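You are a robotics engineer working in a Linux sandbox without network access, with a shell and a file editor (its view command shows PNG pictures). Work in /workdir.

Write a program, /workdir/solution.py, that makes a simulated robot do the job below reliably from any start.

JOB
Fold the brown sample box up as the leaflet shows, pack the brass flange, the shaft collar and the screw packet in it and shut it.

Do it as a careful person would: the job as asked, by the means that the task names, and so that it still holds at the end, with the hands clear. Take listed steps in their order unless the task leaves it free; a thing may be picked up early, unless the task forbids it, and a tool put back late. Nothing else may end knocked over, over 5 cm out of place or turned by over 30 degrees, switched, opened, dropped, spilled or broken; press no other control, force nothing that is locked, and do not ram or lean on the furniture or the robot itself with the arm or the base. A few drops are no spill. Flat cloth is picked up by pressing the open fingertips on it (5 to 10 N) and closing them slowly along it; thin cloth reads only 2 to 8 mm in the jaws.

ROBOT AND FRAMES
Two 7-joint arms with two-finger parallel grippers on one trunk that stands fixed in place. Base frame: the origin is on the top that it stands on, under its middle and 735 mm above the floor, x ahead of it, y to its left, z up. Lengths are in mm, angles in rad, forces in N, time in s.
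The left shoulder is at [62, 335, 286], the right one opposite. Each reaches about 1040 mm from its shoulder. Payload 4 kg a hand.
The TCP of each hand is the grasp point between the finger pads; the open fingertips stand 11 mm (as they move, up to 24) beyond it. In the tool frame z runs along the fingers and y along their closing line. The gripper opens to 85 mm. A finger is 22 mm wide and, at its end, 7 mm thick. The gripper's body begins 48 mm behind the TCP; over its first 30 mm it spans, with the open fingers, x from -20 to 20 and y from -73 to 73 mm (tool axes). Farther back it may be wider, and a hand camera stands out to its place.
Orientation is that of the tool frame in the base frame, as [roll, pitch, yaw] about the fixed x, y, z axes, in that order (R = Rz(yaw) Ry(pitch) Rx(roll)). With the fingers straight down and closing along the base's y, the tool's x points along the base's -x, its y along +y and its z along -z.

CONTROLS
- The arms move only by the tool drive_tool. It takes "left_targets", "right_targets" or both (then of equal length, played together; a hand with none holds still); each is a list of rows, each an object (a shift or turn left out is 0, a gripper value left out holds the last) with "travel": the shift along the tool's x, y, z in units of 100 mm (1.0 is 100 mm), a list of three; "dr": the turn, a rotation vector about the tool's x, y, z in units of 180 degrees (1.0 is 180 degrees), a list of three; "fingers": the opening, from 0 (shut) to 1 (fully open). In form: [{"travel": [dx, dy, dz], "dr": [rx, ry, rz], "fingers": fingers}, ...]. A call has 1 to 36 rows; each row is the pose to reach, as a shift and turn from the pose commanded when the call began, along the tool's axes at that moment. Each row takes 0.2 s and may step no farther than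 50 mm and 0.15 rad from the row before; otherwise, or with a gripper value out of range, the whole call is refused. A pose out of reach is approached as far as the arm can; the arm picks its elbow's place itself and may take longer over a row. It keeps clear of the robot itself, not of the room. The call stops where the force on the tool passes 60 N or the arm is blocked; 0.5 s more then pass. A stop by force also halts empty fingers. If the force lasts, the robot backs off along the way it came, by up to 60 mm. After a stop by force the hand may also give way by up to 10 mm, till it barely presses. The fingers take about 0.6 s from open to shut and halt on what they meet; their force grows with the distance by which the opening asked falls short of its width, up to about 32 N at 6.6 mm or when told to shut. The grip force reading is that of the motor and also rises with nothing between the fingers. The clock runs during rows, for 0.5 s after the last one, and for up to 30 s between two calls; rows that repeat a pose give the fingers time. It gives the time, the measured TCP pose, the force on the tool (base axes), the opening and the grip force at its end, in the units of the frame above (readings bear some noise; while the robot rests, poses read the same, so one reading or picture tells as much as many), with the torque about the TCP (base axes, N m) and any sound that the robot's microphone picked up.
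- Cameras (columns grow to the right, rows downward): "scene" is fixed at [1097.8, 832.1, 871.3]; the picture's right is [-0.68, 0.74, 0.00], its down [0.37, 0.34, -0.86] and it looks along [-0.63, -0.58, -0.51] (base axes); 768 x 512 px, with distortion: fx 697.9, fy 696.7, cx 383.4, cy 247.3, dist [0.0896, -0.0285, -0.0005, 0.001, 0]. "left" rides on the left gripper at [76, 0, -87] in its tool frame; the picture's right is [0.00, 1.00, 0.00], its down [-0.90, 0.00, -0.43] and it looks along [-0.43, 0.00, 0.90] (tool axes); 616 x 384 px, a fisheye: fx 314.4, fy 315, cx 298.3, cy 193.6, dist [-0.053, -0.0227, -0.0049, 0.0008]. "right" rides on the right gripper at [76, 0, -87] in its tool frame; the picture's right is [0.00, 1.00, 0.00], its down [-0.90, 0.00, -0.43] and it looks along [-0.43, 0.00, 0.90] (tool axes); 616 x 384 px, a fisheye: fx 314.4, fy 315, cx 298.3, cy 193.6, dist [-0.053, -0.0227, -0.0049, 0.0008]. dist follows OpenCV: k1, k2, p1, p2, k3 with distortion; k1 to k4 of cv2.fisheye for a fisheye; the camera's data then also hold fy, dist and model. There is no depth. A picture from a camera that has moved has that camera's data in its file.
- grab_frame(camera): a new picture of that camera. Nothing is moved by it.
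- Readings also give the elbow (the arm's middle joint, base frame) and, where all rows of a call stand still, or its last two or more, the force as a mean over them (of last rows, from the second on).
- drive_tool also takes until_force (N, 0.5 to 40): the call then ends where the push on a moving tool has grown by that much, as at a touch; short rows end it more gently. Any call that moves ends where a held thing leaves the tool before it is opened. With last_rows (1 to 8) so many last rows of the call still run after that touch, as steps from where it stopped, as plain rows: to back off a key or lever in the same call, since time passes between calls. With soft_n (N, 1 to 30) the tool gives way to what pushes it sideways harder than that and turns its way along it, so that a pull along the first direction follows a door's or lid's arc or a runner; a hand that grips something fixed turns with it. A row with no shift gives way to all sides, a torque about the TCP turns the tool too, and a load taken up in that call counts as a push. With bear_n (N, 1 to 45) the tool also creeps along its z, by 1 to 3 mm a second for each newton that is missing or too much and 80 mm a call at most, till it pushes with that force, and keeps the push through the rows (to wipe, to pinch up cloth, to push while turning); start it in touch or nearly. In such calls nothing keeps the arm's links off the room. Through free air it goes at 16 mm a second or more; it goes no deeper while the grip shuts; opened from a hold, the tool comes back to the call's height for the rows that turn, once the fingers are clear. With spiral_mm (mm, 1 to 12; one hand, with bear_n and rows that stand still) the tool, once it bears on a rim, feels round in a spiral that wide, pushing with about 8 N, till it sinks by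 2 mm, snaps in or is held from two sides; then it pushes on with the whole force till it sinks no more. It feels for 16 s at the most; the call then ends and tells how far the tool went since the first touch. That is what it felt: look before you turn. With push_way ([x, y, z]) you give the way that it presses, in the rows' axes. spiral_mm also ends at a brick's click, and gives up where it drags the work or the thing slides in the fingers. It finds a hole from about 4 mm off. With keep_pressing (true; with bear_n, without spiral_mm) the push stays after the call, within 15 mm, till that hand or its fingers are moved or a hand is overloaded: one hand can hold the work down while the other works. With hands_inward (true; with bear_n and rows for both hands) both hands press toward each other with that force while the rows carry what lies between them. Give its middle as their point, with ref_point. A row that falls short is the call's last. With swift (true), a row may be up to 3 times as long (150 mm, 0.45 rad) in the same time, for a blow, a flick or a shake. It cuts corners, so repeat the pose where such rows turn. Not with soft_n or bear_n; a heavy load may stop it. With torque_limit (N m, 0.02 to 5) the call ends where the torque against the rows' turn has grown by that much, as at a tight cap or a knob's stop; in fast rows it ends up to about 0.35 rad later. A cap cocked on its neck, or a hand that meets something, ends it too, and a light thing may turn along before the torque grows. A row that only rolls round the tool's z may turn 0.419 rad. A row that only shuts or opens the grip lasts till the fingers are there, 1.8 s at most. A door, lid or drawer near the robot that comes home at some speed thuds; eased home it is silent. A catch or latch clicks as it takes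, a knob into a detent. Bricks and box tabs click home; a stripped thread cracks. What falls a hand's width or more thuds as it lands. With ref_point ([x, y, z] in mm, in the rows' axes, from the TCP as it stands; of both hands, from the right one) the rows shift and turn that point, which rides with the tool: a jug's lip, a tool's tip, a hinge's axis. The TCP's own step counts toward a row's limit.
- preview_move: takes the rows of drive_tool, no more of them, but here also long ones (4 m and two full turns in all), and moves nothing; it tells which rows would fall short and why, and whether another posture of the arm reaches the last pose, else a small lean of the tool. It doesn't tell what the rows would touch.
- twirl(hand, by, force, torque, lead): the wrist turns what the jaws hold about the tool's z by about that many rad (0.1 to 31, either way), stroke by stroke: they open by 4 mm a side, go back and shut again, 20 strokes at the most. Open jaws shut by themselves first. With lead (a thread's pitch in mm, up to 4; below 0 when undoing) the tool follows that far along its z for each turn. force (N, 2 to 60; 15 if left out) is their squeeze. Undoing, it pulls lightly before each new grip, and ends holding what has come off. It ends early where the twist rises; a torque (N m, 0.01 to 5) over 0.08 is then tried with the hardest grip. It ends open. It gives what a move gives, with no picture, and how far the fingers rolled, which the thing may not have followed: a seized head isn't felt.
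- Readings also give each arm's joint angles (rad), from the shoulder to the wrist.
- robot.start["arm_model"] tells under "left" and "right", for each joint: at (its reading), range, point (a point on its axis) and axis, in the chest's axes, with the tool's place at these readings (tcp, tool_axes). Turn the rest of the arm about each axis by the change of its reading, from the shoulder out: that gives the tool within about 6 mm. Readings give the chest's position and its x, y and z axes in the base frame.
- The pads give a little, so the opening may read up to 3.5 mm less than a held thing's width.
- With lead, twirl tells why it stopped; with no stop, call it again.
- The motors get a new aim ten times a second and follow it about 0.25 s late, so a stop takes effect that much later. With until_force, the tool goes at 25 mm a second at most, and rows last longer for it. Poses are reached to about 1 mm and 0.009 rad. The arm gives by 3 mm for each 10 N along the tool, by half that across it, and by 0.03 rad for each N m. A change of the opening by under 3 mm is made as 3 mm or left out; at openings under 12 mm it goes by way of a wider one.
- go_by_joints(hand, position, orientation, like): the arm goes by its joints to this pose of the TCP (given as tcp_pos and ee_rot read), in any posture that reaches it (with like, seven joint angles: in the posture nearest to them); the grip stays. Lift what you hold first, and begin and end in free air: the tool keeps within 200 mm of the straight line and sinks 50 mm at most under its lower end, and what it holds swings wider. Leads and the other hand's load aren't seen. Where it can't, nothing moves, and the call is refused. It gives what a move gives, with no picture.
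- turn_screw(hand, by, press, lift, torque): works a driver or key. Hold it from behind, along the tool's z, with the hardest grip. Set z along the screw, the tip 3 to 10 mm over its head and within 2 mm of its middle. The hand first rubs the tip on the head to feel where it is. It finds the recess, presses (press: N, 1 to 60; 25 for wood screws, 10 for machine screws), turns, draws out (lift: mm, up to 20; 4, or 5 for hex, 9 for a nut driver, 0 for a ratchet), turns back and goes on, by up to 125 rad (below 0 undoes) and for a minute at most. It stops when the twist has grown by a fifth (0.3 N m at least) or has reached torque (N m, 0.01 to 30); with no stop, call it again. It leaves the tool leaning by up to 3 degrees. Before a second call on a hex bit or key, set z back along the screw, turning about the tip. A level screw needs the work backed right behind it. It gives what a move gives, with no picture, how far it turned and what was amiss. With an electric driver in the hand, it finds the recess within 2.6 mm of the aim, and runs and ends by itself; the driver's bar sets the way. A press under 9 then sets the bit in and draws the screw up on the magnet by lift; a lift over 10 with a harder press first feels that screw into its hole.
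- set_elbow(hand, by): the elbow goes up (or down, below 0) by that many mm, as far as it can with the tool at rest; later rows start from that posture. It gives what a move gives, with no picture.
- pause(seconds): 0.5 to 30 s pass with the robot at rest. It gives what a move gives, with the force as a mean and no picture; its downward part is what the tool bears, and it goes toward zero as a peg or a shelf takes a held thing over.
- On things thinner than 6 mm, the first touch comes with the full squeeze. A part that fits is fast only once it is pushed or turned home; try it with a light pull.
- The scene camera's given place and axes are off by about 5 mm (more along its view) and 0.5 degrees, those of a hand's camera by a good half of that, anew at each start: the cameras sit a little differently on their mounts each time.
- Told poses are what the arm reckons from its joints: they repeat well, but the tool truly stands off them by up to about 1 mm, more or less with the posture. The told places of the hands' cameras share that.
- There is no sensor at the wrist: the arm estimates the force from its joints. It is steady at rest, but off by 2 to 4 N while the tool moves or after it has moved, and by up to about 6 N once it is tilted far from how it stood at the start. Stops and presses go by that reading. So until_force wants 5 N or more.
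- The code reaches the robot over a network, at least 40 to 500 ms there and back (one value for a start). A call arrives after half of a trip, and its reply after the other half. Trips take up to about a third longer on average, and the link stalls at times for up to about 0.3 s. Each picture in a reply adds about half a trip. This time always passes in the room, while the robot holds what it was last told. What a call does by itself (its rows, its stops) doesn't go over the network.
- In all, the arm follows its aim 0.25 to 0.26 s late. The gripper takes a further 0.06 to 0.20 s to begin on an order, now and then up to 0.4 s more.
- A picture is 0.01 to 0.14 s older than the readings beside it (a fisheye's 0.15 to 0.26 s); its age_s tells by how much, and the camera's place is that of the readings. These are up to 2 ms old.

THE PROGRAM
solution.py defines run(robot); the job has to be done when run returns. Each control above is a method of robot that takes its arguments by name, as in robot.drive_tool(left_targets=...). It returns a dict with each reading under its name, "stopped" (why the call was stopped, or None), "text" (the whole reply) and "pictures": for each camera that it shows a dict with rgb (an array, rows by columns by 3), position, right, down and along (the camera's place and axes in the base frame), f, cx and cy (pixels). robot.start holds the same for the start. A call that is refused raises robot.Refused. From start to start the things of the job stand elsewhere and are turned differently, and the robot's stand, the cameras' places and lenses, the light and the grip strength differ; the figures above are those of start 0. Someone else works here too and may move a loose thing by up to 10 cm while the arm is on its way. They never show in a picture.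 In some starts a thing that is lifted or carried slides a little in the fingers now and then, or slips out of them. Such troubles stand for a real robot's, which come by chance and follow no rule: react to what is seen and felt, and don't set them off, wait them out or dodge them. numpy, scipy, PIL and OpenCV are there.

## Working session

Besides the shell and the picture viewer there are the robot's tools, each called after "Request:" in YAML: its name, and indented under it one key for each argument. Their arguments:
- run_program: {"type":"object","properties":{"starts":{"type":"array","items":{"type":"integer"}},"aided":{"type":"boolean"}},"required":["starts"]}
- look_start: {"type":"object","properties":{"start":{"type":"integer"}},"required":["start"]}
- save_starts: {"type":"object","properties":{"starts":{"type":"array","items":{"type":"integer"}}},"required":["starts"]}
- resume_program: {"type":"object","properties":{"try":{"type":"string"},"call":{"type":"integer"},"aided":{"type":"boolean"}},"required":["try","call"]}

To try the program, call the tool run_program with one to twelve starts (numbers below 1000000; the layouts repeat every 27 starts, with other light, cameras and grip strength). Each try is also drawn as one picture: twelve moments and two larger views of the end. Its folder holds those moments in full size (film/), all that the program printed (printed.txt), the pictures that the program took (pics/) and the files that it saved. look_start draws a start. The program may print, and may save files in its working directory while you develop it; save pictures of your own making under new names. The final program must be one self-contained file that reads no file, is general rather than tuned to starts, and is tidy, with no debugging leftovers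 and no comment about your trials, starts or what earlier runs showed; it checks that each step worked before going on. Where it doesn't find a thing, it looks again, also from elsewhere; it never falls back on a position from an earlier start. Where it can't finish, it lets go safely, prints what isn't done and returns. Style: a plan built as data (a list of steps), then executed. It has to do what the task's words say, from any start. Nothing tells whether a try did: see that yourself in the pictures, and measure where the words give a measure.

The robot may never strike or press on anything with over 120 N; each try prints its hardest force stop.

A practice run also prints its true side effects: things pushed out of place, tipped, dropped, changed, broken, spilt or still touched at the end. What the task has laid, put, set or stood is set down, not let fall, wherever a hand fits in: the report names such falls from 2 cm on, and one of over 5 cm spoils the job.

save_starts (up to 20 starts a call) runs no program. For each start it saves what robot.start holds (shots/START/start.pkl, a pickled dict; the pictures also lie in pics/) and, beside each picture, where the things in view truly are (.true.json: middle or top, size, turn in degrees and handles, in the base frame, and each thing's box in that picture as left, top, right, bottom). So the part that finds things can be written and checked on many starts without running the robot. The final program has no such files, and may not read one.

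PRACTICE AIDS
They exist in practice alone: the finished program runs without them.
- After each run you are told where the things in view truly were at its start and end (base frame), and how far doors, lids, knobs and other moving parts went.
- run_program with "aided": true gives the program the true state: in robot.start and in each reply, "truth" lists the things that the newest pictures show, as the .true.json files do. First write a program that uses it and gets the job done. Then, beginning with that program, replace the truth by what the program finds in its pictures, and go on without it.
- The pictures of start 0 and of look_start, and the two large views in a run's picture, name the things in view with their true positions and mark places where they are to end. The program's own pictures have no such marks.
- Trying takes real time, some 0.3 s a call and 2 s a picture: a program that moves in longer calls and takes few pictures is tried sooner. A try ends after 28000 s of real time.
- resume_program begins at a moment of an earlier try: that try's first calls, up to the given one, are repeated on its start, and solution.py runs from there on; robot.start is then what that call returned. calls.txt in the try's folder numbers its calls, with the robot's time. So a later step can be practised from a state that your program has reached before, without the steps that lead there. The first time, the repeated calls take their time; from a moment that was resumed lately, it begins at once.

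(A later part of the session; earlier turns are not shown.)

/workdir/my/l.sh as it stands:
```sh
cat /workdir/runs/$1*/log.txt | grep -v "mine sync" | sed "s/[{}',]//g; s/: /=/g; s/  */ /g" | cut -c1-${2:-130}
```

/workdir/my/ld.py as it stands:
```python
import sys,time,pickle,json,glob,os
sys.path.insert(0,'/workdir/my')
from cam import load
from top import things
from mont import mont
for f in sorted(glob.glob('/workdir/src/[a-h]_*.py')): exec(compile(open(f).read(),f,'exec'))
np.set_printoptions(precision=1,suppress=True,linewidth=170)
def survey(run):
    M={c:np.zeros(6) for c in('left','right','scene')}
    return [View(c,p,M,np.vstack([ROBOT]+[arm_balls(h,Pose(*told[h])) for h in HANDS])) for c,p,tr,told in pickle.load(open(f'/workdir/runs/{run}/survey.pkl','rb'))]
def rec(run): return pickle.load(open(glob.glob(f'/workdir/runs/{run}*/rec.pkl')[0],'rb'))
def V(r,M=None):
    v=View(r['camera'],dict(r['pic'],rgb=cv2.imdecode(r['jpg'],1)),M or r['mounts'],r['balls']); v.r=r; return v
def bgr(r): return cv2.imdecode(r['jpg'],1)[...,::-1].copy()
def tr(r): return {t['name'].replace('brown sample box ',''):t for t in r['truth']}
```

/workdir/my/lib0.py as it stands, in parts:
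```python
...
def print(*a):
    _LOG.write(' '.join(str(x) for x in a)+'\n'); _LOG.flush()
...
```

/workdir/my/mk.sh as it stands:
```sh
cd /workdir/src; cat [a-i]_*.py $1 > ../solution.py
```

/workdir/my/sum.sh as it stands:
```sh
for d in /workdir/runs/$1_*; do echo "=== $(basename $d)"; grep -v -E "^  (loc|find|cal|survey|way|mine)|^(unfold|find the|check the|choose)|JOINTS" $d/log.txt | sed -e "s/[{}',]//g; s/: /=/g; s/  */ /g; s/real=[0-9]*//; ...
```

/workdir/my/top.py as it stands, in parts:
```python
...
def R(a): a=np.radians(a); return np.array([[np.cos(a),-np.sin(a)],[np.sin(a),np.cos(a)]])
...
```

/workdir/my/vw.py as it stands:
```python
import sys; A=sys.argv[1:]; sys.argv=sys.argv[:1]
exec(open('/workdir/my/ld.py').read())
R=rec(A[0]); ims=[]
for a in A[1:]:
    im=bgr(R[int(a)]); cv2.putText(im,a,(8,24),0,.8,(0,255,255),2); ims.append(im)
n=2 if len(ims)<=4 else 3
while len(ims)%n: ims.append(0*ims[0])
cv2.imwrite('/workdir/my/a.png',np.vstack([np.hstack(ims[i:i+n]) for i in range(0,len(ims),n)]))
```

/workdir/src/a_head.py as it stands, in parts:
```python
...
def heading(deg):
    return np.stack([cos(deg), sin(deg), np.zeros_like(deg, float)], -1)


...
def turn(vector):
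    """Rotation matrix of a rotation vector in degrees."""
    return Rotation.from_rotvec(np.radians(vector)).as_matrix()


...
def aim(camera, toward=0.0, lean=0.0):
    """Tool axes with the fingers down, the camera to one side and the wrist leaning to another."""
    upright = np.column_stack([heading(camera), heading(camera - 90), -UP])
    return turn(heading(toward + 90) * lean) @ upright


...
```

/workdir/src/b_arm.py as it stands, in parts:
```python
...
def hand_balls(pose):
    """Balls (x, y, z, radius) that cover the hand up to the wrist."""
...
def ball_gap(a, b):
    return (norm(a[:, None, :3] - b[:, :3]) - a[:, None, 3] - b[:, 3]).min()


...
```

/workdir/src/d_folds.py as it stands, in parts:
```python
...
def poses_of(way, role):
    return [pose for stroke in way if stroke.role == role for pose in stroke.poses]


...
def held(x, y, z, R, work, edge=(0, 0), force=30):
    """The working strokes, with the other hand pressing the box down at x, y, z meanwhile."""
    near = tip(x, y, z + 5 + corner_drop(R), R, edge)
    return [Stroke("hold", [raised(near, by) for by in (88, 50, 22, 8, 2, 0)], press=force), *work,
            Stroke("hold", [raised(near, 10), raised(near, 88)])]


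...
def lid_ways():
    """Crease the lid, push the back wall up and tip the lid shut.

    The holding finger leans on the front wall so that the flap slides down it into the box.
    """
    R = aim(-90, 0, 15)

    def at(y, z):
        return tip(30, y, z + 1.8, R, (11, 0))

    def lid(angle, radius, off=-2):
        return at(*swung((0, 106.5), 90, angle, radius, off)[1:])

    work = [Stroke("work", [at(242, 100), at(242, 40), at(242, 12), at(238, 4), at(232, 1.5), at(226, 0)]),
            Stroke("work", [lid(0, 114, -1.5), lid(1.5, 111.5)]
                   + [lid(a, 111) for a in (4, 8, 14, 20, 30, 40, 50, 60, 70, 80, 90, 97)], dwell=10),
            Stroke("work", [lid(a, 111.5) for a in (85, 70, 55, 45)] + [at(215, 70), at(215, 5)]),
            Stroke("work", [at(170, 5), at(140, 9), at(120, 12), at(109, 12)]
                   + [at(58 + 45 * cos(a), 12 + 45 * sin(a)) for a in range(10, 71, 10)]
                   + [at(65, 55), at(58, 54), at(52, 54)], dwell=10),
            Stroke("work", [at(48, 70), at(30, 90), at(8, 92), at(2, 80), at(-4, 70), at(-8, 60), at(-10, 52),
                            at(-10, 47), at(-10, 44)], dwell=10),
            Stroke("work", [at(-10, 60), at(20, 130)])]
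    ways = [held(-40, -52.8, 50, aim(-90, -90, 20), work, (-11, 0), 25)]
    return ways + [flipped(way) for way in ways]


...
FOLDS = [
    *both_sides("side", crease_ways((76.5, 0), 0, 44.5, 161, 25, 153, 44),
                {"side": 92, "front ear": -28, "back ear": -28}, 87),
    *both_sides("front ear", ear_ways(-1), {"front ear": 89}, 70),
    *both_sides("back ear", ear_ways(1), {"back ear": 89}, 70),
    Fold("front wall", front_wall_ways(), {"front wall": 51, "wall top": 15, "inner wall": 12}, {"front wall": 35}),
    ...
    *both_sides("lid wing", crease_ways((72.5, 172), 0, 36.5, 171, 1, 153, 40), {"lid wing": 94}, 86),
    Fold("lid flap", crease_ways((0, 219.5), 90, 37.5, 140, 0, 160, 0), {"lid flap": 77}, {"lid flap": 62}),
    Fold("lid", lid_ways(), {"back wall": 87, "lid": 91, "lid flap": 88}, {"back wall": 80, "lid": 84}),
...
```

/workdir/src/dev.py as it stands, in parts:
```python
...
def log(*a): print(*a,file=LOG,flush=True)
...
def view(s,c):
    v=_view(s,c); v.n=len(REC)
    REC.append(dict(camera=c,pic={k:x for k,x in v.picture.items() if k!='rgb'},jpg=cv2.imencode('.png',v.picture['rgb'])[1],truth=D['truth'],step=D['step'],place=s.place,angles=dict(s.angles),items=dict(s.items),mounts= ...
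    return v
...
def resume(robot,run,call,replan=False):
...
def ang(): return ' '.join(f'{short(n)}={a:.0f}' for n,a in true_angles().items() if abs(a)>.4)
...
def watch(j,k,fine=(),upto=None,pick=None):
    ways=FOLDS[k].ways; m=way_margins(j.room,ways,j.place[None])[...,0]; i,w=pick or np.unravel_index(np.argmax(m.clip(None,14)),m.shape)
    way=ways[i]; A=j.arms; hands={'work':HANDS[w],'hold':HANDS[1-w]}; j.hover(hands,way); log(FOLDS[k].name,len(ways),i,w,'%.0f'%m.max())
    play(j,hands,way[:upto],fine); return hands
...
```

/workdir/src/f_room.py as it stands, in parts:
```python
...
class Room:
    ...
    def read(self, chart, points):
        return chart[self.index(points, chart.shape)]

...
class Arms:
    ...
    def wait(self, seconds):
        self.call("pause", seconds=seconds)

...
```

```bash
cd /workdir; sh my/sum.sh 064 | grep -v HEARD | cut -c1-125
```

```text
=== 064_start13
right side [call 28 t=58 ]
 transfer 28 packet left lean 20 w 36 [213. 244.5 237. ] -> [300. 440. 240.]
 true rfe=-30 rs=91 rbe=-30 
left side [call 59 t=161 ]
 transfer 59 flange right lean 10 w 28 [ 204. -170. 45.] -> [ 280. -360. 0.]
 transfer 71 collar right lean 30 w 40 [ 32. -202. 75.] -> [ 300. -460. 60.]
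 slide 85 right 76 n=9 -> [260. -60. 160.]
 true rfe=-30 rs=90 rbe=-30 
 TROUBLE 118 the left side stands at 4 degrees only
left side [call 133 t=321 ]
 true rfe=-30 rs=90 rbe=-30 lfe=-24 ls=90 lbe=-24 
right front ear [call 151 t=380 ]
 true rfe=88 rs=90 rbe=-30 lfe=-24 ls=90 lbe=-24 
left front ear [call 165 t=402 ]
 true rfe=88 rs=90 rbe=-30 lfe=87 ls=90 lbe=-24 
right back ear [call 181 t=435 ]
 true rfe=88 rs=91 rbe=88 lfe=87 ls=90 lbe=-24 
left back ear [call 197 t=468 ]
 true rfe=88 rs=91 rbe=88 lfe=87 ls=91 lbe=87 
front wall [call 212 t=496 ]
 true rfe=88 rs=91 iw=16 wt=7 fw=51 rbe=88 lfe=87 ls=90 lbe=87 
inner wall [call 232 t=556 ]
 true rfe=89 rs=90 iw=85 wt=95 fw=89 rbe=88 lfe=89 ls=90 lbe=87 
pack the brass flange [call 260 t=600 ]
 transfer 260 flange right lean 10 w 28 [ 279.8 -360. 345. ] -> [289.4 -90.5 161.9]
 STOP 265 drive_tool stopped in row 1 (right hand)=the force on the tool passed its limit at 60 N (the reading
 TROUBLE 265 the right hand was stopped=stopped in row 1 (right hand)=the force on the tool passed it
pack the brass flange [call 280 t=642 ]
 transfer 280 flange right lean 10 w 28 [ 279.8 -360. 345. ] -> [290. -89.8 161.8]
 STOP 285 drive_tool stopped in row 1 (right hand)=the force on the tool passed its limit at 60 N (the reading
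 TROUBLE 285 the right hand was stopped=stopped in row 1 (right hand)=the force on the tool passed it
=== 064_start2
 go_by_joints right [-0.58 0.11 0.04 1.7 -0.0 1.34 -0.6]
 go_by_joints left [-0.55 0.11 0.07 1.7 -0.01 1.34 -0.59]
 TROUBLE 40 the screw packet is not to be seen
 TROUBLE 74 the screw packet is not to be seen
=== 064_start22
right side [call 28 t=63 ]
 transfer 28 collar left lean 10 w 40 [152. 134. 300.] -> [340. 380. 270.]
 drag 40 -> [ 160. -20. -100.]
 true lbe=-32 ls=92 lfe=-32 
left side [call 67 t=185 ]
 slide 67 right -76 n=13 -> [260. 60. 20.]
 TROUBLE 100 the box has been moved
=== 064_start23
 go_by_joints left [-0.51 0.11 0.12 1.7 -0.01 1.33 -0.58]
 SHORT 8 right hand out of reach approached as far as the arm can=row 7 (row 7=joint 6 7 at its end (1 is at the shoulder); s
 go_by_joints right [0.56 0.14 1.01 1.73 -0.12 1.34 -1.82]
right side [call 30 t=82 ]
 transfer 30 flange right lean 20 w 28 [ 204. -284. 15.] -> [ 280. -360. 330.]
 transfer 43 collar right lean 20 w 40 [ 160. -194. 60.] -> [ 300. -460. 0.]
 true rfe=-29 rs=91 rbe=-29 
left side [call 71 t=213 ]
 slide 71 right 76 n=9 -> [260. -60. 160.]
 true lfe=-33 rfe=-29 rs=90 rbe=-29 ls=92 lbe=-33 
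right front ear [call 105 t=309 ]
 true lfe=-33 rfe=88 rs=91 rbe=-29 ls=92 lbe=-33 
left front ear [call 120 t=336 ]
 true lfe=89 rfe=88 rs=91 rbe=-29 ls=91 lbe=-33 
right back ear [call 136 t=373 ]
 true lfe=89 rfe=88 rs=92 rbe=89 ls=91 lbe=-33 
left back ear [call 152 t=410 ]
 true lfe=89 rfe=88 rs=91 rbe=89 ls=92 lbe=88 
front wall [call 167 t=442 ]
 true lfe=89 rfe=88 rs=91 rbe=88 wt=9 fw=51 iw=15 ls=92 lbe=88 
inner wall [call 187 t=507 ]
 true lfe=89 rfe=89 rs=91 rbe=88 wt=95 fw=89 iw=85 ls=91 lbe=88 
pack the brass flange [call 215 t=558 ]
 transfer 215 flange right lean 10 w 28 [ 281.7 -361.8 345. ] -> [292.6 -90.3 161.6]
pack the shaft collar [call 231 t=601 ]
 transfer 231 collar right lean 0 w 40 [ 299.2 -460. 0. ] -> [213.8 -64.1 341.6]
 TROUBLE 236 the shaft collar is not rightly in the fingers
pack the shaft collar [call 251 t=644 ]
 transfer 251 collar right lean 10 w 40 [ 251.2 -484. 315. ] -> [213.8 -63.6 341.5]
pack the screw packet [call 267 t=670 ]
 transfer 267 packet right lean 0 w 55 [115.3 210.1 118.3] -> [266.6 -38.1 251.5]
right lid wing [call 284 t=706 ]
 true lfe=89 rfe=89 rs=91 rbe=88 wt=93 fw=89 iw=85 rlw=93 ls=91 lbe=88 
left lid wing [call 303 t=748 ]
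 true lfe=89 rfe=89 rs=91 rbe=88 wt=93 fw=89 iw=85 rlw=93 ls=91 lbe=88 llw=93 
lid flap [call 319 t=781 ]
 slide 319 right -76 n=3 -> [300. -60. 170.]
 true lfe=89 rfe=89 rs=91 rbe=88 wt=93 fw=89 iw=85 rlw=93 ls=90 lbe=88 llw=93 lf=69 
lid [call 351 t=853 ]
 true lfe=89 rfe=89 rs=91 rbe=88 wt=93 fw=89 iw=85 bw=52 rlw=92 ls=89 lbe=88 l=60 llw=89 lf=24 
 TROUBLE 400 the box is not to be seen
=== 064_start24
right side [call 27 t=57 ]
 transfer 27 flange right lean 0 w 28 [ 330. -130. 30.] -> [ 340. -340. 330.]
 transfer 40 collar right lean 20 w 40 [ 106. -182. 75.] -> [ 300. -440. 300.]
 true rfe=-31 rs=91 rbe=-31 
left side [call 71 t=185 ]
 slide 71 right 76 n=9 -> [260. -60. 160.]
 true rfe=-31 rs=90 rbe=-31 ls=4 
 TROUBLE 104 the left side stands at 4 degrees only
left side [call 119 t=296 ]
 true rfe=-30 rs=90 rbe=-31 lfe=-32 ls=92 lbe=-32 
right front ear [call 137 t=352 ]
 true rfe=87 rs=91 rbe=-31 lfe=-32 ls=92 lbe=-32 
left front ear [call 151 t=374 ]
 true rfe=87 rs=91 rbe=-31 lfe=88 ls=91 lbe=-32 
right back ear [call 168 t=409 ]
 true rfe=87 rs=92 rbe=87 lfe=87 ls=91 lbe=-32 
left back ear [call 184 t=444 ]
 true rfe=87 rs=92 rbe=87 lfe=87 ls=92 lbe=87 
front wall [call 199 t=472 ]
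 true rfe=88 iw=18 wt=6 rs=91 fw=51 rbe=87 lfe=88 ls=91 lbe=87 
inner wall [call 218 t=531 ]
 STOP 231 drive_tool stopped in row 2 (left hand)=the held thing left the tool; the commanded pose is now the 
 true rfe=89 iw=85 wt=93 rs=91 fw=89 rbe=87 lfe=89 ls=91 lbe=87 
pack the brass flange [call 248 t=577 ]
 transfer 248 flange right lean 0 w 28 [ 340. -338. 0.] -> [290. -89.9 160.1]
 TROUBLE 253 the brass flange is not rightly in the fingers
pack the brass flange [call 269 t=618 ]
 transfer 269 flange right lean 0 w 28 [ 342. -336. 0.] -> [291.2 -90.7 159.8]
pack the shaft collar [call 284 t=641 ]
 transfer 284 collar right lean 0 w 40 [ 299.6 -437.3 0. ] -> [213.3 -62. 339.8]
pack the screw packet [call 299 t=666 ]
 transfer 299 packet right lean 0 w 55 [190.5 286.2 264.8] -> [266.9 -38. 249.8]
right lid wing [call 313 t=688 ]
 true rfe=89 iw=85 wt=93 rs=91 fw=89 rbe=87 lfe=89 ls=91 rlw=91 lbe=87 
left lid wing [call 330 t=722 ]
 true rfe=89 iw=85 wt=93 rs=91 fw=89 rbe=87 lfe=89 ls=91 rlw=91 lbe=87 llw=91 
lid flap [call 347 t=753 ]
 slide 347 right -76 n=3 -> [300. -60. 170.]
 true rfe=89 iw=85 wt=93 rs=91 fw=89 rbe=87 lfe=89 ls=90 rlw=91 lbe=87 llw=91 lf=69 
lid [call 380 t=820 ]
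 true rfe=89 iw=86 wt=93 rs=91 fw=89 rbe=88 lfe=89 bw=54 ls=90 rlw=89 lbe=87 l=61 llw=87 lf=23 
 TROUBLE 428 the box is not to be seen
=== 064_start7
right side [call 28 t=53 ]
 transfer 28 collar right lean 10 w 40 [ 208. -166. 45.] -> [ 260. -400. 0.]
 transfer 41 flange right lean 30 w 28 [ 106. -208. 75.] -> [ 180. -500. 300.]
 drag 55 -> [180. 40. 60.]
 true rfe=-33 rs=92 rbe=-33 
left side [call 82 t=192 ]
 slide 82 right 76 n=12 -> [240. -40. 170.]
 true rfe=-33 rs=90 rbe=-33 lfe=-34 ls=93 lbe=-34 
right front ear [call 117 t=278 ]
 true rfe=87 rs=91 rbe=-33 lfe=-34 ls=92 lbe=-34 
left front ear [call 132 t=298 ]
 true rfe=87 rs=91 rbe=-33 lfe=86 ls=91 lbe=-34 
right back ear [call 148 t=323 ]
 true rfe=87 rs=91 rbe=87 lfe=86 ls=91 lbe=-34 
left back ear [call 162 t=346 ]
 true rfe=87 rs=91 rbe=87 lfe=86 ls=92 lbe=87 
front wall [call 176 t=367 ]
 true rfe=88 rs=91 iw=19 wt=5 fw=51 rbe=87 lfe=87 ls=90 lbe=87 
inner wall [call 196 t=422 ]
 STOP 208 drive_tool stopped in row 2 (left hand)=the held thing left the tool; the commanded pose is now the 
 true rfe=89 rs=91 iw=85 wt=95 fw=89 rbe=87 lfe=89 ls=91 lbe=87 
pack the brass flange [call 225 t=460 ]
 transfer 225 flange right lean 10 w 28 [ 179.7 -501.5 300. ] -> [275.8 -67.6 170. ]
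 TROUBLE 231 the brass flange is not rightly in the fingers
pack the brass flange [call 248 t=499 ]
 transfer 248 flange right lean 10 w 28 [ 183.7 -497.5 300. ] -> [275.1 -67.1 170.1]
pack the shaft collar [call 265 t=530 ]
 transfer 265 collar right lean 10 w 40 [ 257.6 -400. 345. ] -> [193.3 -52.8 350.1]
pack the screw packet [call 280 t=548 ]
 transfer 280 packet right lean 0 w 55 [188.6 302.9 176.8] -> [241.8 -19.7 260.1]
right lid wing [call 296 t=571 ]
 true rfe=89 rs=91 iw=85 wt=93 fw=89 rbe=87 lfe=89 ls=91 lbe=87 
 TROUBLE 315 the right lid wing stands at 0 degrees only
right lid wing [call 330 t=629 ]
 true rfe=89 rs=91 iw=85 wt=93 fw=89 rbe=87 lfe=89 ls=91 lbe=87 rlw=91 
left lid wing [call 348 t=662 ]
 true rfe=89 rs=91 iw=85 wt=93 fw=89 rbe=86 lfe=89 ls=91 lbe=87 rlw=91 llw=89 
lid flap [call 364 t=686 ]
 slide 364 right -76 n=2 -> [ 260. -40. -180.]
 true rfe=89 rs=91 iw=86 wt=93 fw=89 rbe=86 lfe=89 ls=90 lbe=87 rlw=91 llw=89 lf=68 
lid [call 397 t=748 ]
 true rfe=89 rs=91 iw=86 wt=92 fw=89 rbe=86 bw=65 lfe=89 ls=90 lbe=88 l=61 rlw=89 llw=88 lf=19 
 TROUBLE 416 the back wall stands at 60 degrees only
```

```bash
cd /workdir; sh my/l.sh 064_start24 150 | tail -22; sed -n '378,402p' runs/064_start24/calls.txt | cut -c1-150; cat my/e20.py my/e21.py my/e23.py | cut -c1-220
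```

```text
 mine rs=89 rfe=89 rbe=89 ls=94 lfe=90 lbe=90 fw=89 wt=91 iw=88 rlw=90 fmax 44
fold the left lid wing [call 330 t=722 real=698]
 way 330 5 right margin 24
 loc 335 v86 [257.9 -59.8 160.1] err [-0.1 0.2 0.1] moved 0.6 216/9/0.23
 loc 347 v89 [257.2 -60.2 160.2] err [0.2 0.8 0.2] moved 0.8 219/5/0.23 219/5/0.23
 true rfe=89 iw=85 wt=93 rs=91 fw=89 rbe=87 lfe=89 ls=91 rlw=91 lbe=87 llw=91 
 mine rs=89 rfe=89 rbe=89 ls=94 lfe=90 lbe=90 fw=90 wt=91 iw=88 rlw=91 llw=93 fmax 32
fold the lid flap [call 347 t=753 real=733]
 slide 347 right -76 n=3 -> [300. -60. 170.]
 loc 349 v90 [256.6 -60.1 159.7] err [-0.4 0.9 -0.3] moved 1.2 142/2/0.32
 loc 363 v92 [299.5 -59.7 169.7] err [ 0.5 -0.7 -0.3] moved 0.9 320/0/0.33
 way 363 6 right margin 18
 loc 369 v94 [298.3 -59.4 169.9] err [-0.7 -0.4 -0.1] moved 1.3 239/0/0.26
 loc 380 v97 [298.7 -60.4 169.8] err [-0.3 -0.4 -0.2] moved 1.1 183/0/0.32 182/1/0.31
 true rfe=89 iw=85 wt=93 rs=91 fw=89 rbe=87 lfe=89 ls=90 rlw=91 lbe=87 llw=91 lf=69 
 mine rs=91 rfe=89 rbe=89 ls=91 lfe=90 lbe=90 fw=88 wt=92 iw=88 rlw=92 llw=93 lf=70 fmax 33
fold the lid [call 380 t=820 real=790]
 way 380 1 right margin 27
 loc 385 v99 [298.1 -59.8 169.7] err [-0.9 0.2 -0.3] moved 0.8 175/11/0.32
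 true rfe=89 iw=86 wt=93 rs=91 fw=89 rbe=88 lfe=89 bw=54 ls=90 rlw=89 lbe=87 l=61 llw=87 lf=23 
 mine rs=92 rfe=89 rbe=89 ls=90 lfe=90 lbe=90 fw=88 wt=92 iw=88 rlw=91 llw=93 lf=72 fmax 26
 TROUBLE 428 the box is not to be seen
378 820.2 s drive_tool
379 820.5 s grab_frame
380 820.9 s grab_frame
381 825.6 s drive_tool
382 832.0 s drive_tool
383 833.8 s set_elbow
384 834.1 s grab_frame
385 834.6 s grab_frame
386 837.0 s drive_tool
387 839.0 s drive_tool
388 839.2 s grab_frame
389 841.6 s drive_tool
390 845.2 s drive_tool
391 856.0 s pause
392 858.2 s drive_tool
393 861.9 s drive_tool
394 872.7 s pause
395 875.4 s drive_tool
396 886.2 s pause
397 887.6 s drive_tool
398 889.0 s drive_tool
399 889.3 s grab_frame
400 889.7 s grab_frame
401 893.8 s drive_tool
402 895.6 s drive_tool
BASE=180
def run(robot):
    j=Job(robot); b=j.b; j.c=np.array([195,26,0]); j.B=rz(-45); b.O,b.B=j.c,j.B
    R=j.R(-60,-20,14)
    j.go('right',j.P(45,-66,90,R)); j.mv('right',[j.P(45,-66,54,R)],v=0)
    j.mv('right',STILL,bear_n=22,keep_pressing=True,push_way=list(R.T@[0,0,-1]))
    R=j.R(-90); h='left'
    tip=lambda y,z: j.P(-25,y,z,R,(11,0))
    j.go('left',tip(228,90)); b.shot(h)
    def arc(c,a,r,n=-2): a=np.radians(a); return tip(c+r*np.cos(a)-n*np.sin(a),1.5+r*np.sin(a)+n*np.cos(a))
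    j.mv(h,[tip(228,40),tip(228,12),tip(228,4),tip(228,1.5),tip(228,0)],v=0)
    j.mv(h,[arc(106.5,0,114,-1.5),arc(106.5,1.5,111.5)]+[arc(106.5,a,111) for a in(4,8,14,20,30,40,50,60,70,80,90,97)]); j.r.pause(seconds=10); b.shot(h)
    j.mv(h,[arc(106.5,a,111.5) for a in(85,70,55,45)]+[tip(215,70),tip(215,5)]); b.shot(h); print(b.angles())
    j.mv(h,[tip(170,5),tip(140,9),tip(120,12)]); b.shot(h)
    j.mv(h,[tip(109,12)]); b.shot(h)
    T=lambda a,o: tip(61.5+45*np.cos(np.radians(a))+1.5-o,12+45*np.sin(np.radians(a)))
    j.mv(h,[T(10,4),T(20,5),T(30,5),T(40,5)]); b.shot(h)
    j.mv(h,[T(50,5),T(60,5),T(70,5)]); b.shot(h)
    j.mv(h,[tip(65,55),tip(58,54)]); b.shot(h); b.shot('scene'); print(b.angles())
BASE=202
def run(robot):
    j=Job(robot); b=j.b; j.c=np.array([193.5,26,0]); j.B=rz(-44.3); b.O,b.B=j.c,j.B
    R=j.R(-90); h='left'
    tip=lambda y,z: j.P(-25,y,z,R,(11,0))
    for w in([(52,54),(46,54)],[(40,56),(32,55)],[(24,53),(15,50)],[(5,48),(-5,46.5)],[(-15,45.5),(-25,45)]):
        j.mv(h,[tip(*p) for p in w]); b.shot(h); print(b.angles())
    j.mv(h,[tip(-25,120)]); b.shot(h); print(b.angles())
    j.up('right',150); j.r.pause(seconds=20); b.shot(h); b.shot('scene'); print(b.angles())
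BASE=182
def run(robot):
    j=Job(robot); b=j.b; j.c=np.array([235,60,0]); j.B=rz(0); b.O,b.B=j.c,j.B
    h='left'; tip=j.lid_up(h,30,j.R(-90,0,15),1.8)
    for w in([(58,54),(52,54)],[(46,54),(40,55)],[(32,54),(24,52)],[(15,49),(5,47)],[(-15,45),(-25,44)]):
        j.mv(h,[tip(*p) for p in w]); b.shot(h); print(b.angles())
    j.mv(h,[tip(-15,120)]); b.shot(h); print(b.angles())
    j.up('right',150); j.r.pause(seconds=20); b.shot(h); print(b.angles())
```

View /workdir/runs/064_start24/film.png

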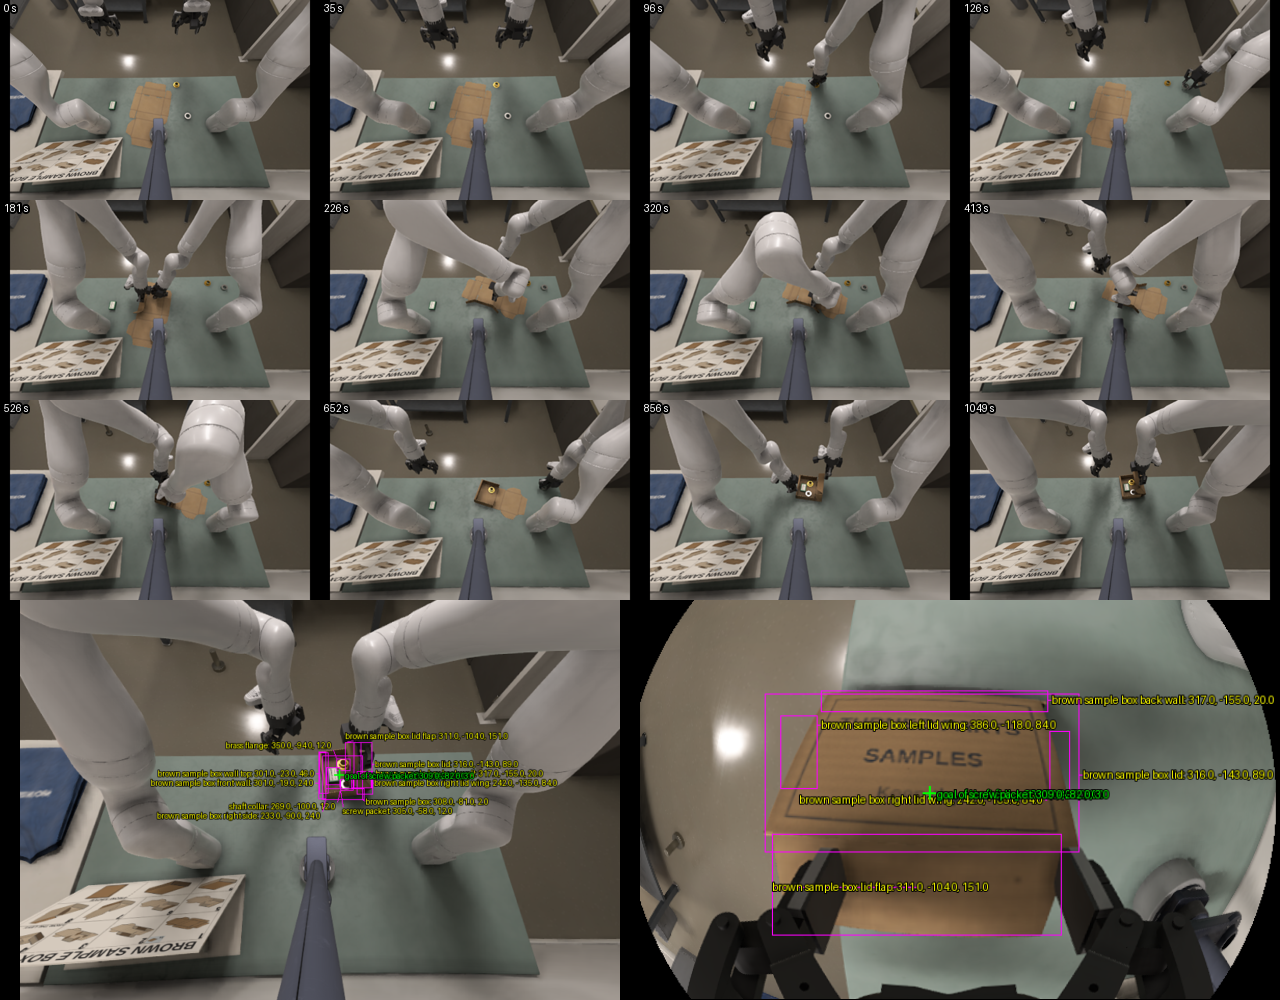

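```bash
cd /workdir; cat > src/x1.py <<'E'
@saving
def run(robot):
    j,i=resume(robot,'064_start24',380)
    watch(j,11,fine=(5,))
E
sh my/mk.sh "dev.py x1.py"; grep -n "lid_up" -A22 my/ops.py | cut -c1-200 | head -50; cat runs/043*/printed.txt | tail -12 | cut -c1-250
```

```text
98:    def lid_up(s,h,x,R,dz=0,dwell=10):
99-        tip=lambda y,z: s.P(x,y,z+dz,R,(11,0))
100-        s.go(h,tip(242,90))
101-        def arc(c,a,r,n=-2): a=np.radians(a); return tip(c+r*np.cos(a)-n*np.sin(a),1.5+r*np.sin(a)+n*np.cos(a))
102-        s.mv(h,[tip(242,40),tip(242,12),tip(238,4),tip(232,1.5),tip(226,0)],v=0)
103-        s.mv(h,[arc(106.5,0,114,-1.5),arc(106.5,1.5,111.5)]+[arc(106.5,a,111) for a in(4,8,14,20,30,40,50,60,70,80,90,97)]); s.r.pause(seconds=dwell)
104-        s.mv(h,[arc(106.5,a,111.5) for a in(85,70,55,45)]+[tip(215,70),tip(215,5)]); s.b.shot(h); print(s.b.angles())
105-        T=lambda a,o: tip(61.5+45*np.cos(np.radians(a))+1.5-o,12+45*np.sin(np.radians(a)))
106-        s.mv(h,[tip(170,5),tip(140,9),tip(120,12),tip(109,12)]+[T(a,5) for a in(10,20,30,40,50,60,70)]+[tip(65,55)]); s.b.shot(h); print(s.b.angles())
107-        return tip
```

Request:
resume_program:
  try: "064_start24"
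  call: 380
  aided: true

```text
start 24: the program ran to its end; ended at 901 s after 38 calls; force stops 0; side effects: sample box lid is still touched; picture: runs/065_start24/film.png
truly, at the start (base frame, mm): brown sample box middle [193.0, 45.0, 2.0], turned 78.0 degrees; brass flange middle [331.0, -127.0, 9.0], turned -163.0 degrees; brown sample box inside top [191.0, 46.0, 3.0], turned 78.0 degrees; shaft collar middle [108.0, -179.0, 9.0], turned -173.0 degrees; screw packet middle [186.0, 287.0, 9.0], turned -5.0 degrees; brown sample box right front ear middle [298.0, 124.0, 2.0], turned to -0.0 degrees (shut 90.0, open 0.0); brown sample box inner wall middle [325.0, 17.0, 2.0], turned to 0.0 degrees (shut 90.0, open 0.0); brown sample box left front ear middle [257.0, -70.0, 2.0], turned to -0.0 degrees (shut 90.0, open 0.0); brown sample box wall top middle [300.0, 22.0, 2.0], turned to -0.0 degrees (shut 90.0, open 0.0); brown sample box front wall middle [275.0, 28.0, 2.0], turned to -0.0 degrees (shut 90.0, open 0.0); brown sample box right side middle [213.0, 142.0, 2.0], turned to -0.0 degrees (shut 90.0, open 0.0); brown sample box left side middle [172.0, -52.0, 2.0], turned to -0.0 degrees (shut 90.0, open 0.0)
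truly, at the end (base frame, mm): brown sample box middle [310.0, -77.0, 2.0], turned -174.0 degrees; brass flange middle [352.0, -90.0, 12.0], turned -39.0 degrees; brown sample box inside top [310.0, -79.0, 3.0], turned -174.0 degrees; shaft collar middle [270.0, -96.0, 12.0], turned 54.0 degrees; screw packet middle [307.0, -54.0, 12.0], turned 6.0 degrees; brown sample box lid flap middle [309.0, -68.0, 144.0], turned to -12.5 degrees (shut 90.0, open 0.0); brown sample box lid middle [314.0, -114.0, 87.0], turned to 59.8 degrees (shut 90.0, open 0.0); brown sample box left lid wing middle [384.0, -92.0, 78.0], turned to 87.9 degrees (shut 90.0, open 0.0); brown sample box wall top middle [303.0, -19.0, 46.0], turned to 93.1 degrees (shut 90.0, open 0.0); brown sample box right lid wing middle [241.0, -108.0, 78.0], turned to 89.6 degrees (shut 90.0, open 0.0); brown sample box front wall middle [303.0, -15.0, 24.0], turned to 89.4 degrees (shut 90.0, open 0.0); brown sample box right front ear middle [256.0, -24.0, 23.0], turned to 89.6 degrees (shut 90.0, open 0.0); brown sample box inner wall middle [304.0, -22.0, 24.0], turned to 86.0 degrees (shut 90.0, open 0.0); brown sample box left back ear middle [367.0, -130.0, 24.0], turned to 88.5 degrees (shut 90.0, open 0.0); brown sample box back wall middle [317.0, -145.0, 23.0], turned to 72.0 degrees (shut 90.0, open 0.0); brown sample box left side middle [386.0, -68.0, 24.0], turned to 90.2 degrees (shut 90.0, open 0.0)
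truly, parts that move: brown sample box right front ear turns from 90 (shut) to 0 (open) degrees: -0 at the start, -56.6 to 166 on the way, 89.6 at the end; brown sample box inner wall turns from 90 (shut) to 0 (open) degrees: 0 at the start, -1.9 to 126 on the way, 86 at the end; brown sample box left front ear turns from 90 (shut) to 0 (open) degrees: -0 at the start, -59.2 to 164.9 on the way, 89.6 at the end; brown sample box wall top turns from 90 (shut) to 0 (open) degrees: -0 at the start, -0 to 95.8 on the way, 93.1 at the end; brown sample box front wall turns from 90 (shut) to 0 (open) degrees: -0 at the start, -0.2 to 90.7 on the way, 89.4 at the end; brown sample box right side turns from 90 (shut) to 0 (open) degrees: -0 at the start, -0 to 153.8 on the way, 91.6 at the end; brown sample box left side turns from 90 (shut) to 0 (open) degrees: -0 at the start, -0 to 154.6 on the way, 90.2 at the end; brown sample box left back ear turns from 90 (shut) to 0 (open) degrees: 0 at the start, -59.2 to 164.7 on the way, 88.5 at the end
```

```bash
cd /workdir; sh my/l.sh 065 150; python3 my/vw.py 065 2 3 4 5 6 7 8 10 12
```

```text
lid 2 1 1 27
 pressed [ 40.2 -61.8 46.7] [-4.0 3.5 26.0] 
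#387 s1w v0 [-31 236 2] F [2 1 5] o0 rfe=90 iw=86 wt=93 rs=92 fw=90 rbe=88 lfe=90 ls=90 rlw=92 lbe=87 llw=92 lf=82 |=[299 -60 170]
#389 s2w v1 [-30 106 114] F [2 3 2] o0 l=96 lf=70 |=[299 -59 170]
#392 s3w v2 [-30 225 6] F [2 2 1] o0 l=46 |=[299 -60 170]
#394 s4w v3 [-30 63 58] F [2 4 6] o0 bw=83 rlw=90 lbe=99 l=64 llw=88 |=[300 -60 170]
#397 s5w v4 [-30 59 72] F [2 1 3] o0 bw=75 lbe=89 l=60
#399 s5w v5 [-30 41 93] F [1 1 3] o0 
#401 s5w v6 [-31 18 94] F [1 2 2] o0 l=63
#403 s5w v7 [-31 13 83] F [3 2 3] o0 l=68
#405 s5w v8 [-31 11 80] F [ 2 11 22] o0 fw=89 l=70 lf=64
#407 s5w v9 [-30 -1 54] F [2 1 4] o0 bw=87 l=90 lf=22 |=[ 309 -77 -174]
#409 s5w v10 [-30 -2 50] F [ 3 6 11] o0 bw=88 l=91 lf=-2
#411 s5w v11 [-29 -3 47] F [ 2 4 16] o0 lbe=90 l=93 lf=-43
#413 s5w v12 [-30 -2 43] F [ 1 3 13] o0 bw=87 lbe=89 l=96 lf=-65
#416 s6w v13 [-30 27 125] F [ 2 -1 0] o0 lbe=88 l=60 lf=-12 |=[ 310 -77 -174]
#418 s7h v14 [ 40 -64 120] F [ 1 -1 -1] o0 bw=72
```

View /workdir/my/a.png

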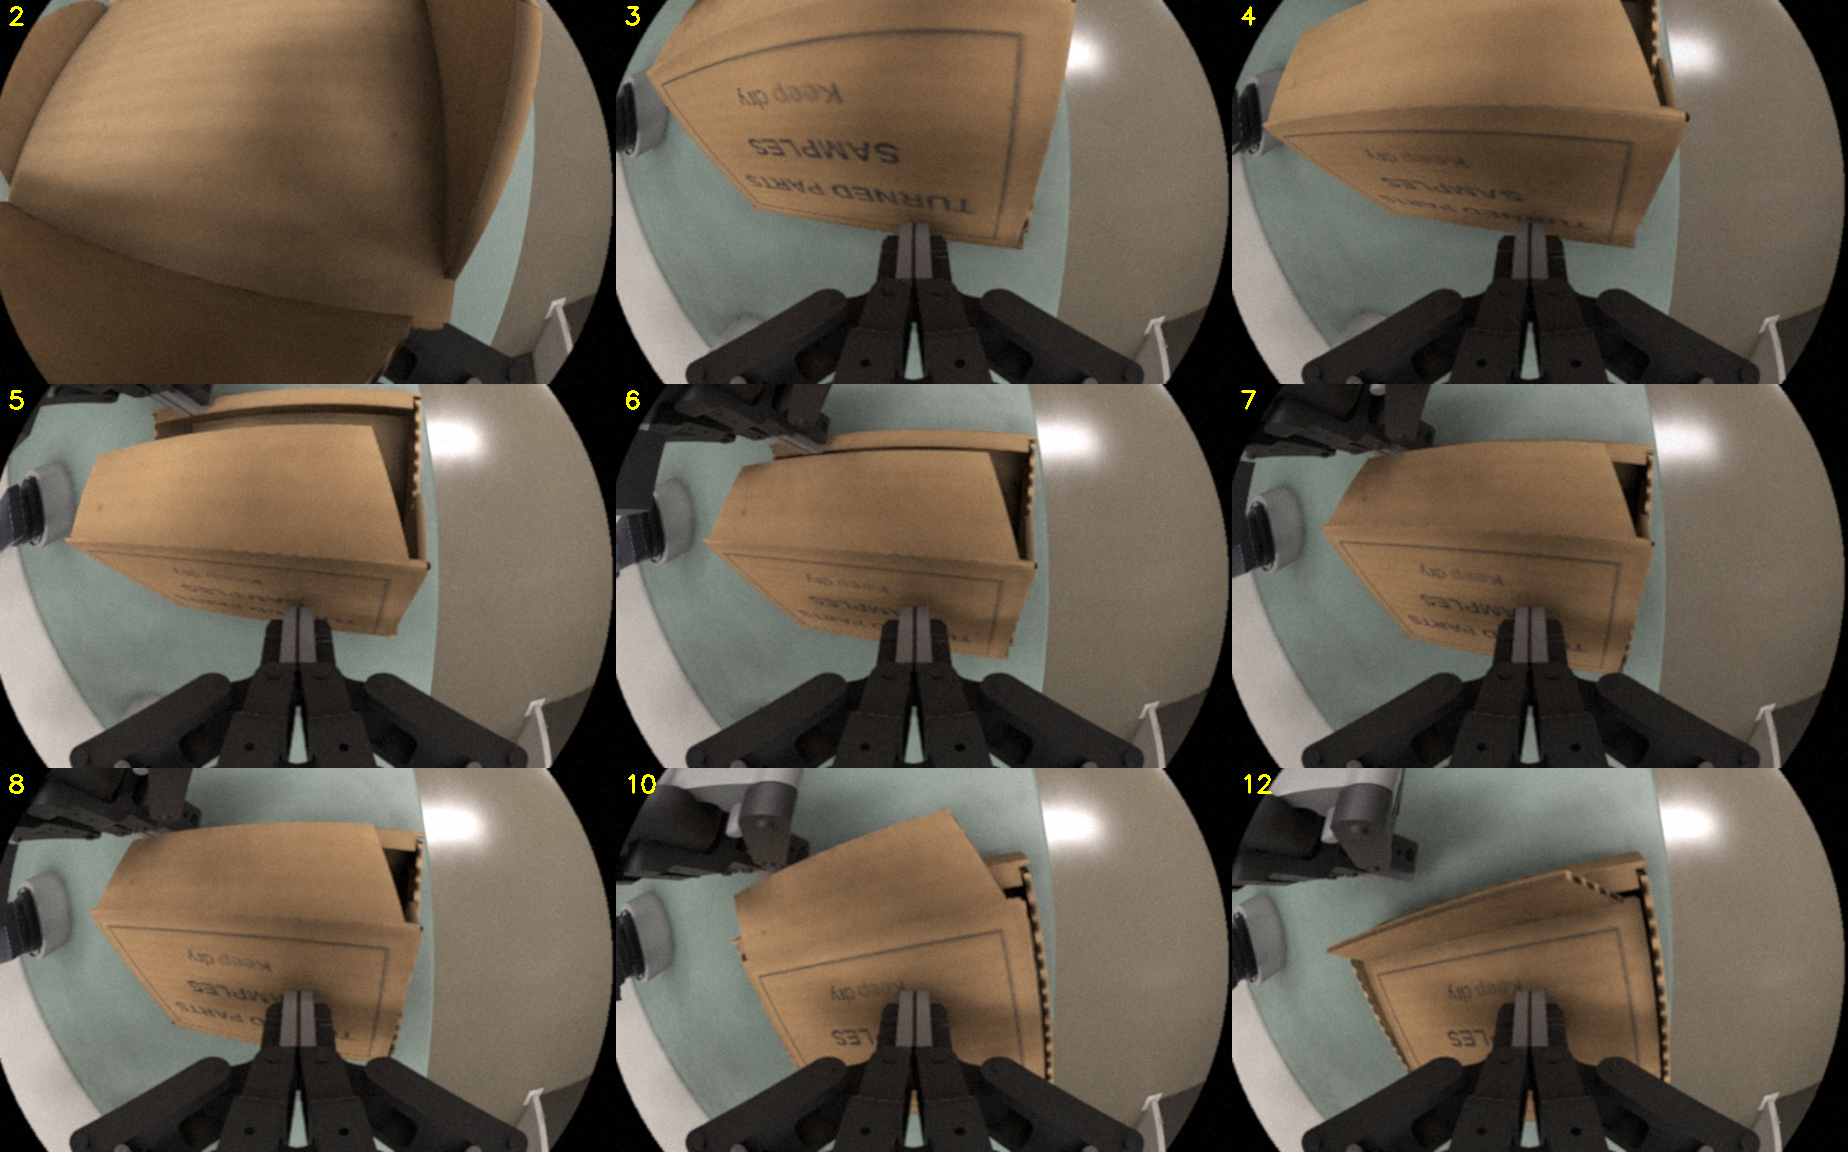

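```bash
cd /workdir; python3 - <<'E'
p='src/d_folds.py'; s=open(p).read()
s=s.replace("ways = [held(-40, -52.8, 50, aim(-90, -90, 20), work, (-11, 0), 25)]","ways = [held(-32, -51.5, 48, turn(heading(90) * -10) @ aim(-90, -90, 10), work, (-11, 0), 35)]")
s=s.replace("37.5, 140, 0, 160, 0)","37.5, 160, 0, 160, 0)")
open(p,'w').write(s)
E
cat > src/x1.py <<'E'
@saving
def run(robot):
    j,i=resume(robot,'064_start24',380)
    watch(j,10)
    h=watch(j,11,fine=(5,))
    j.arms.wait(20); j.view(h['work']); log(ang())
E
sh my/mk.sh "dev.py x1.py"; python3 - <<'E'
import sys; sys.argv=sys.argv[:1]
exec(open('/workdir/my/ld.py').read())
w=FOLDS[11].ways[0]; H=w[0].poses[-1]; print(H.R.round(2),[round(ball_gap(hand_balls(H),hand_balls(p))) for p in poses_of(w,'work')][-14:])
E
```

```text
[[ 0.  -1.   0.2]
 [-1.  -0.   0.2]
 [-0.2 -0.2 -1. ]] [57, 52, 48, 54, 60, 43, 41, 38, 32, 28, 26, 24, 30, 57]
```

Request:
resume_program:
  try: "064_start24"
  call: 380
  aided: true

```text
start 24: the program ran to its end; ended at 943 s after 56 calls; force stops 0; side effects: sample box lid is still touched; picture: runs/066_start24/film.png
truly, at the start (base frame, mm): brown sample box middle [193.0, 45.0, 2.0], turned 78.0 degrees; brass flange middle [331.0, -127.0, 9.0], turned -163.0 degrees; brown sample box inside top [191.0, 46.0, 3.0], turned 78.0 degrees; shaft collar middle [108.0, -179.0, 9.0], turned -173.0 degrees; screw packet middle [186.0, 287.0, 9.0], turned -5.0 degrees; brown sample box right front ear middle [298.0, 124.0, 2.0], turned to -0.0 degrees (shut 90.0, open 0.0); brown sample box inner wall middle [325.0, 17.0, 2.0], turned to 0.0 degrees (shut 90.0, open 0.0); brown sample box left front ear middle [257.0, -70.0, 2.0], turned to -0.0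 degrees (shut 90.0, open 0.0); brown sample box wall top middle [300.0, 22.0, 2.0], turned to -0.0 degrees (shut 90.0, open 0.0); brown sample box front wall middle [275.0, 28.0, 2.0], turned to -0.0 degrees (shut 90.0, open 0.0); brown sample box right side middle [213.0, 142.0, 2.0], turned to -0.0 degrees (shut 90.0, open 0.0); brown sample box left side middle [172.0, -52.0, 2.0], turned to -0.0 degrees (shut 90.0, open 0.0)
truly, at the end (base frame, mm): brown sample box middle [302.0, -62.0, 2.0], turned 170.0 degrees; brass flange middle [340.0, -86.0, 12.0], turned -54.0 degrees; brown sample box inside top [301.0, -64.0, 3.0], turned 170.0 degrees; shaft collar middle [261.0, -72.0, 12.0], turned 41.0 degrees; screw packet middle [306.0, -40.0, 12.0], turned -10.0 degrees; brown sample box lid flap middle [302.0, -60.0, 125.0], turned to 82.3 degrees (shut 90.0, open 0.0); brown sample box lid middle [294.0, -109.0, 88.0], turned to 61.0 degrees (shut 90.0, open 0.0); brown sample box left lid wing middle [367.0, -106.0, 81.0], turned to 89.0 degrees (shut 90.0, open 0.0); brown sample box wall top middle [311.0, -4.0, 46.0], turned to 93.1 degrees (shut 90.0, open 0.0); brown sample box right lid wing middle [225.0, -82.0, 81.0], turned to 89.5 degrees (shut 90.0, open 0.0); brown sample box front wall middle [312.0, -1.0, 24.0], turned to 89.4 degrees (shut 90.0, open 0.0); brown sample box inner wall middle [311.0, -8.0, 24.0], turned to 86.0 degrees (shut 90.0, open 0.0); brown sample box left back ear middle [342.0, -129.0, 24.0], turned to 88.1 degrees (shut 90.0, open 0.0); brown sample box left side middle [377.0, -75.0, 24.0], turned to 90.1 degrees (shut 90.0, open 0.0); brown sample box back wall middle [289.0, -132.0, 22.0], turned to 65.1 degrees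 (shut 90.0, open 0.0); brown sample box right side middle [227.0, -49.0, 24.0], turned to 91.5 degrees (shut 90.0, open 0.0)
truly, parts that move: brown sample box right front ear turns from 90 (shut) to 0 (open) degrees: -0 at the start, -0 to -0 on the way, -0 at the end; brown sample box inner wall turns from 90 (shut) to 0 (open) degrees: 0 at the start, 0 to 86 on the way, 86 at the end; brown sample box left front ear turns from 90 (shut) to 0 (open) degrees: -0 at the start, -0 to 90.1 on the way, 90.1 at the end; brown sample box wall top turns from 90 (shut) to 0 (open) degrees: -0 at the start, -0 to 93.3 on the way, 93.1 at the end; brown sample box front wall turns from 90 (shut) to 0 (open) degrees: -0 at the start, -0 to 90.6 on the way, 89.4 at the end; brown sample box right side turns from 90 (shut) to 0 (open) degrees: -0 at the start, -0 to 91.6 on the way, 91.5 at the end; brown sample box left side turns from 90 (shut) to 0 (open) degrees: -0 at the start, -0 to 90.2 on the way, 90.1 at the end; brown sample box back wall turns from 90 (shut) to 0 (open) degrees: 0 at the start, -0.1 to 87.4 on the way, 65.1 at the end
```

```bash
cd /workdir; sh my/l.sh 066 150
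```

```text
lid flap 9 6 1 17
 pressed [ -0. 124.1 4.9] [-4.6 10.6 29.9] 
#386 s1w v0 [ 1 276 1] F [1 1 1] o0 rfe=90 iw=86 wt=93 rs=92 fw=89 rbe=88 lfe=90 ls=90 rlw=92 lbe=87 llw=92 lf=70 |=[299 -60 170]
#388 s2w v1 [ 1 261 1] F [2 0 0] o0 
#390 s3w v2 [ 1 232 34] F [1 4 0] o0 lf=89
#392 s4w v3 [ 1 203 15] F [0 0 4] o0 lf=157
#394 s5w v4 [ 1 262 104] F [1 1 0] o0 lf=82
#396 s6h v5 [ 0 124 86] F [ 1 -1 1] o0 
lid 2 1 1 20
 pressed [ 31.7 -60.8 47. ] [-6.7 6.0 33.5] 
#403 s1w v6 [-30 238 1] F [1 3 3] o0 rfe=90 iw=86 wt=93 rs=92 fw=91 rbe=88 lfe=90 ls=90 rlw=92 lbe=87 llw=92 lf=84 |=[299 -60 170]
#405 s2w v7 [-30 106 114] F [0 4 4] o0 l=96 lf=82
#408 s3w v8 [-29 227 6] F [ 0 -1 2] o0 fw=90 rbe=87 l=46 |=[300 -61 170]
#410 s4w v9 [-29 64 56] F [1 4 6] o0 bw=84 rlw=91 lbe=89 l=66 llw=90 lf=83
#413 s5w v10 [-29 59 71] F [2 1 0] o0 fw=91 bw=76 l=60 lf=82 |=[301 -61 170]
#415 s5w v11 [-29 41 91] F [1 1 3] o0 bw=75 llw=89
#417 s5w v12 [-30 19 93] F [1 1 1] o0 bw=81 rlw=90 l=63
#419 s5w v13 [-30 14 81] F [0 3 3] o0 fw=90 bw=84 l=70 lf=89
#421 s5w v14 [-29 7 72] F [2 4 2] o0 bw=85 l=77 lf=97
#423 s5w v15 [-29 2 62] F [2 3 2] o0 bw=86 l=84 lf=94 |=[301 -62 170]
#425 s5w v16 [-29 1 54] F [2 5 6] o0 bw=87 l=89 lf=95
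#427 s5w v17 [-29 0 50] F [3 2 4] o0 fw=91 rlw=89 l=93 lf=87
#429 s5w v18 [-30 0 46] F [2 1 2] o0 l=96 lf=84
#432 s6w v19 [-30 30 132] F [1 1 1] o0 rbe=89 l=92 lf=88
#434 s7h v20 [ 31 -62 128] F [2 1 1] o0 fw=89 bw=65 rlw=90 lbe=88 l=61 lf=82 |=[302 -62 170]
rfe=90 iw=86 wt=93 rs=92 fw=89 rbe=89 lfe=90 bw=65 ls=90 rlw=90 lbe=88 l=61 llw=89 lf=82
```

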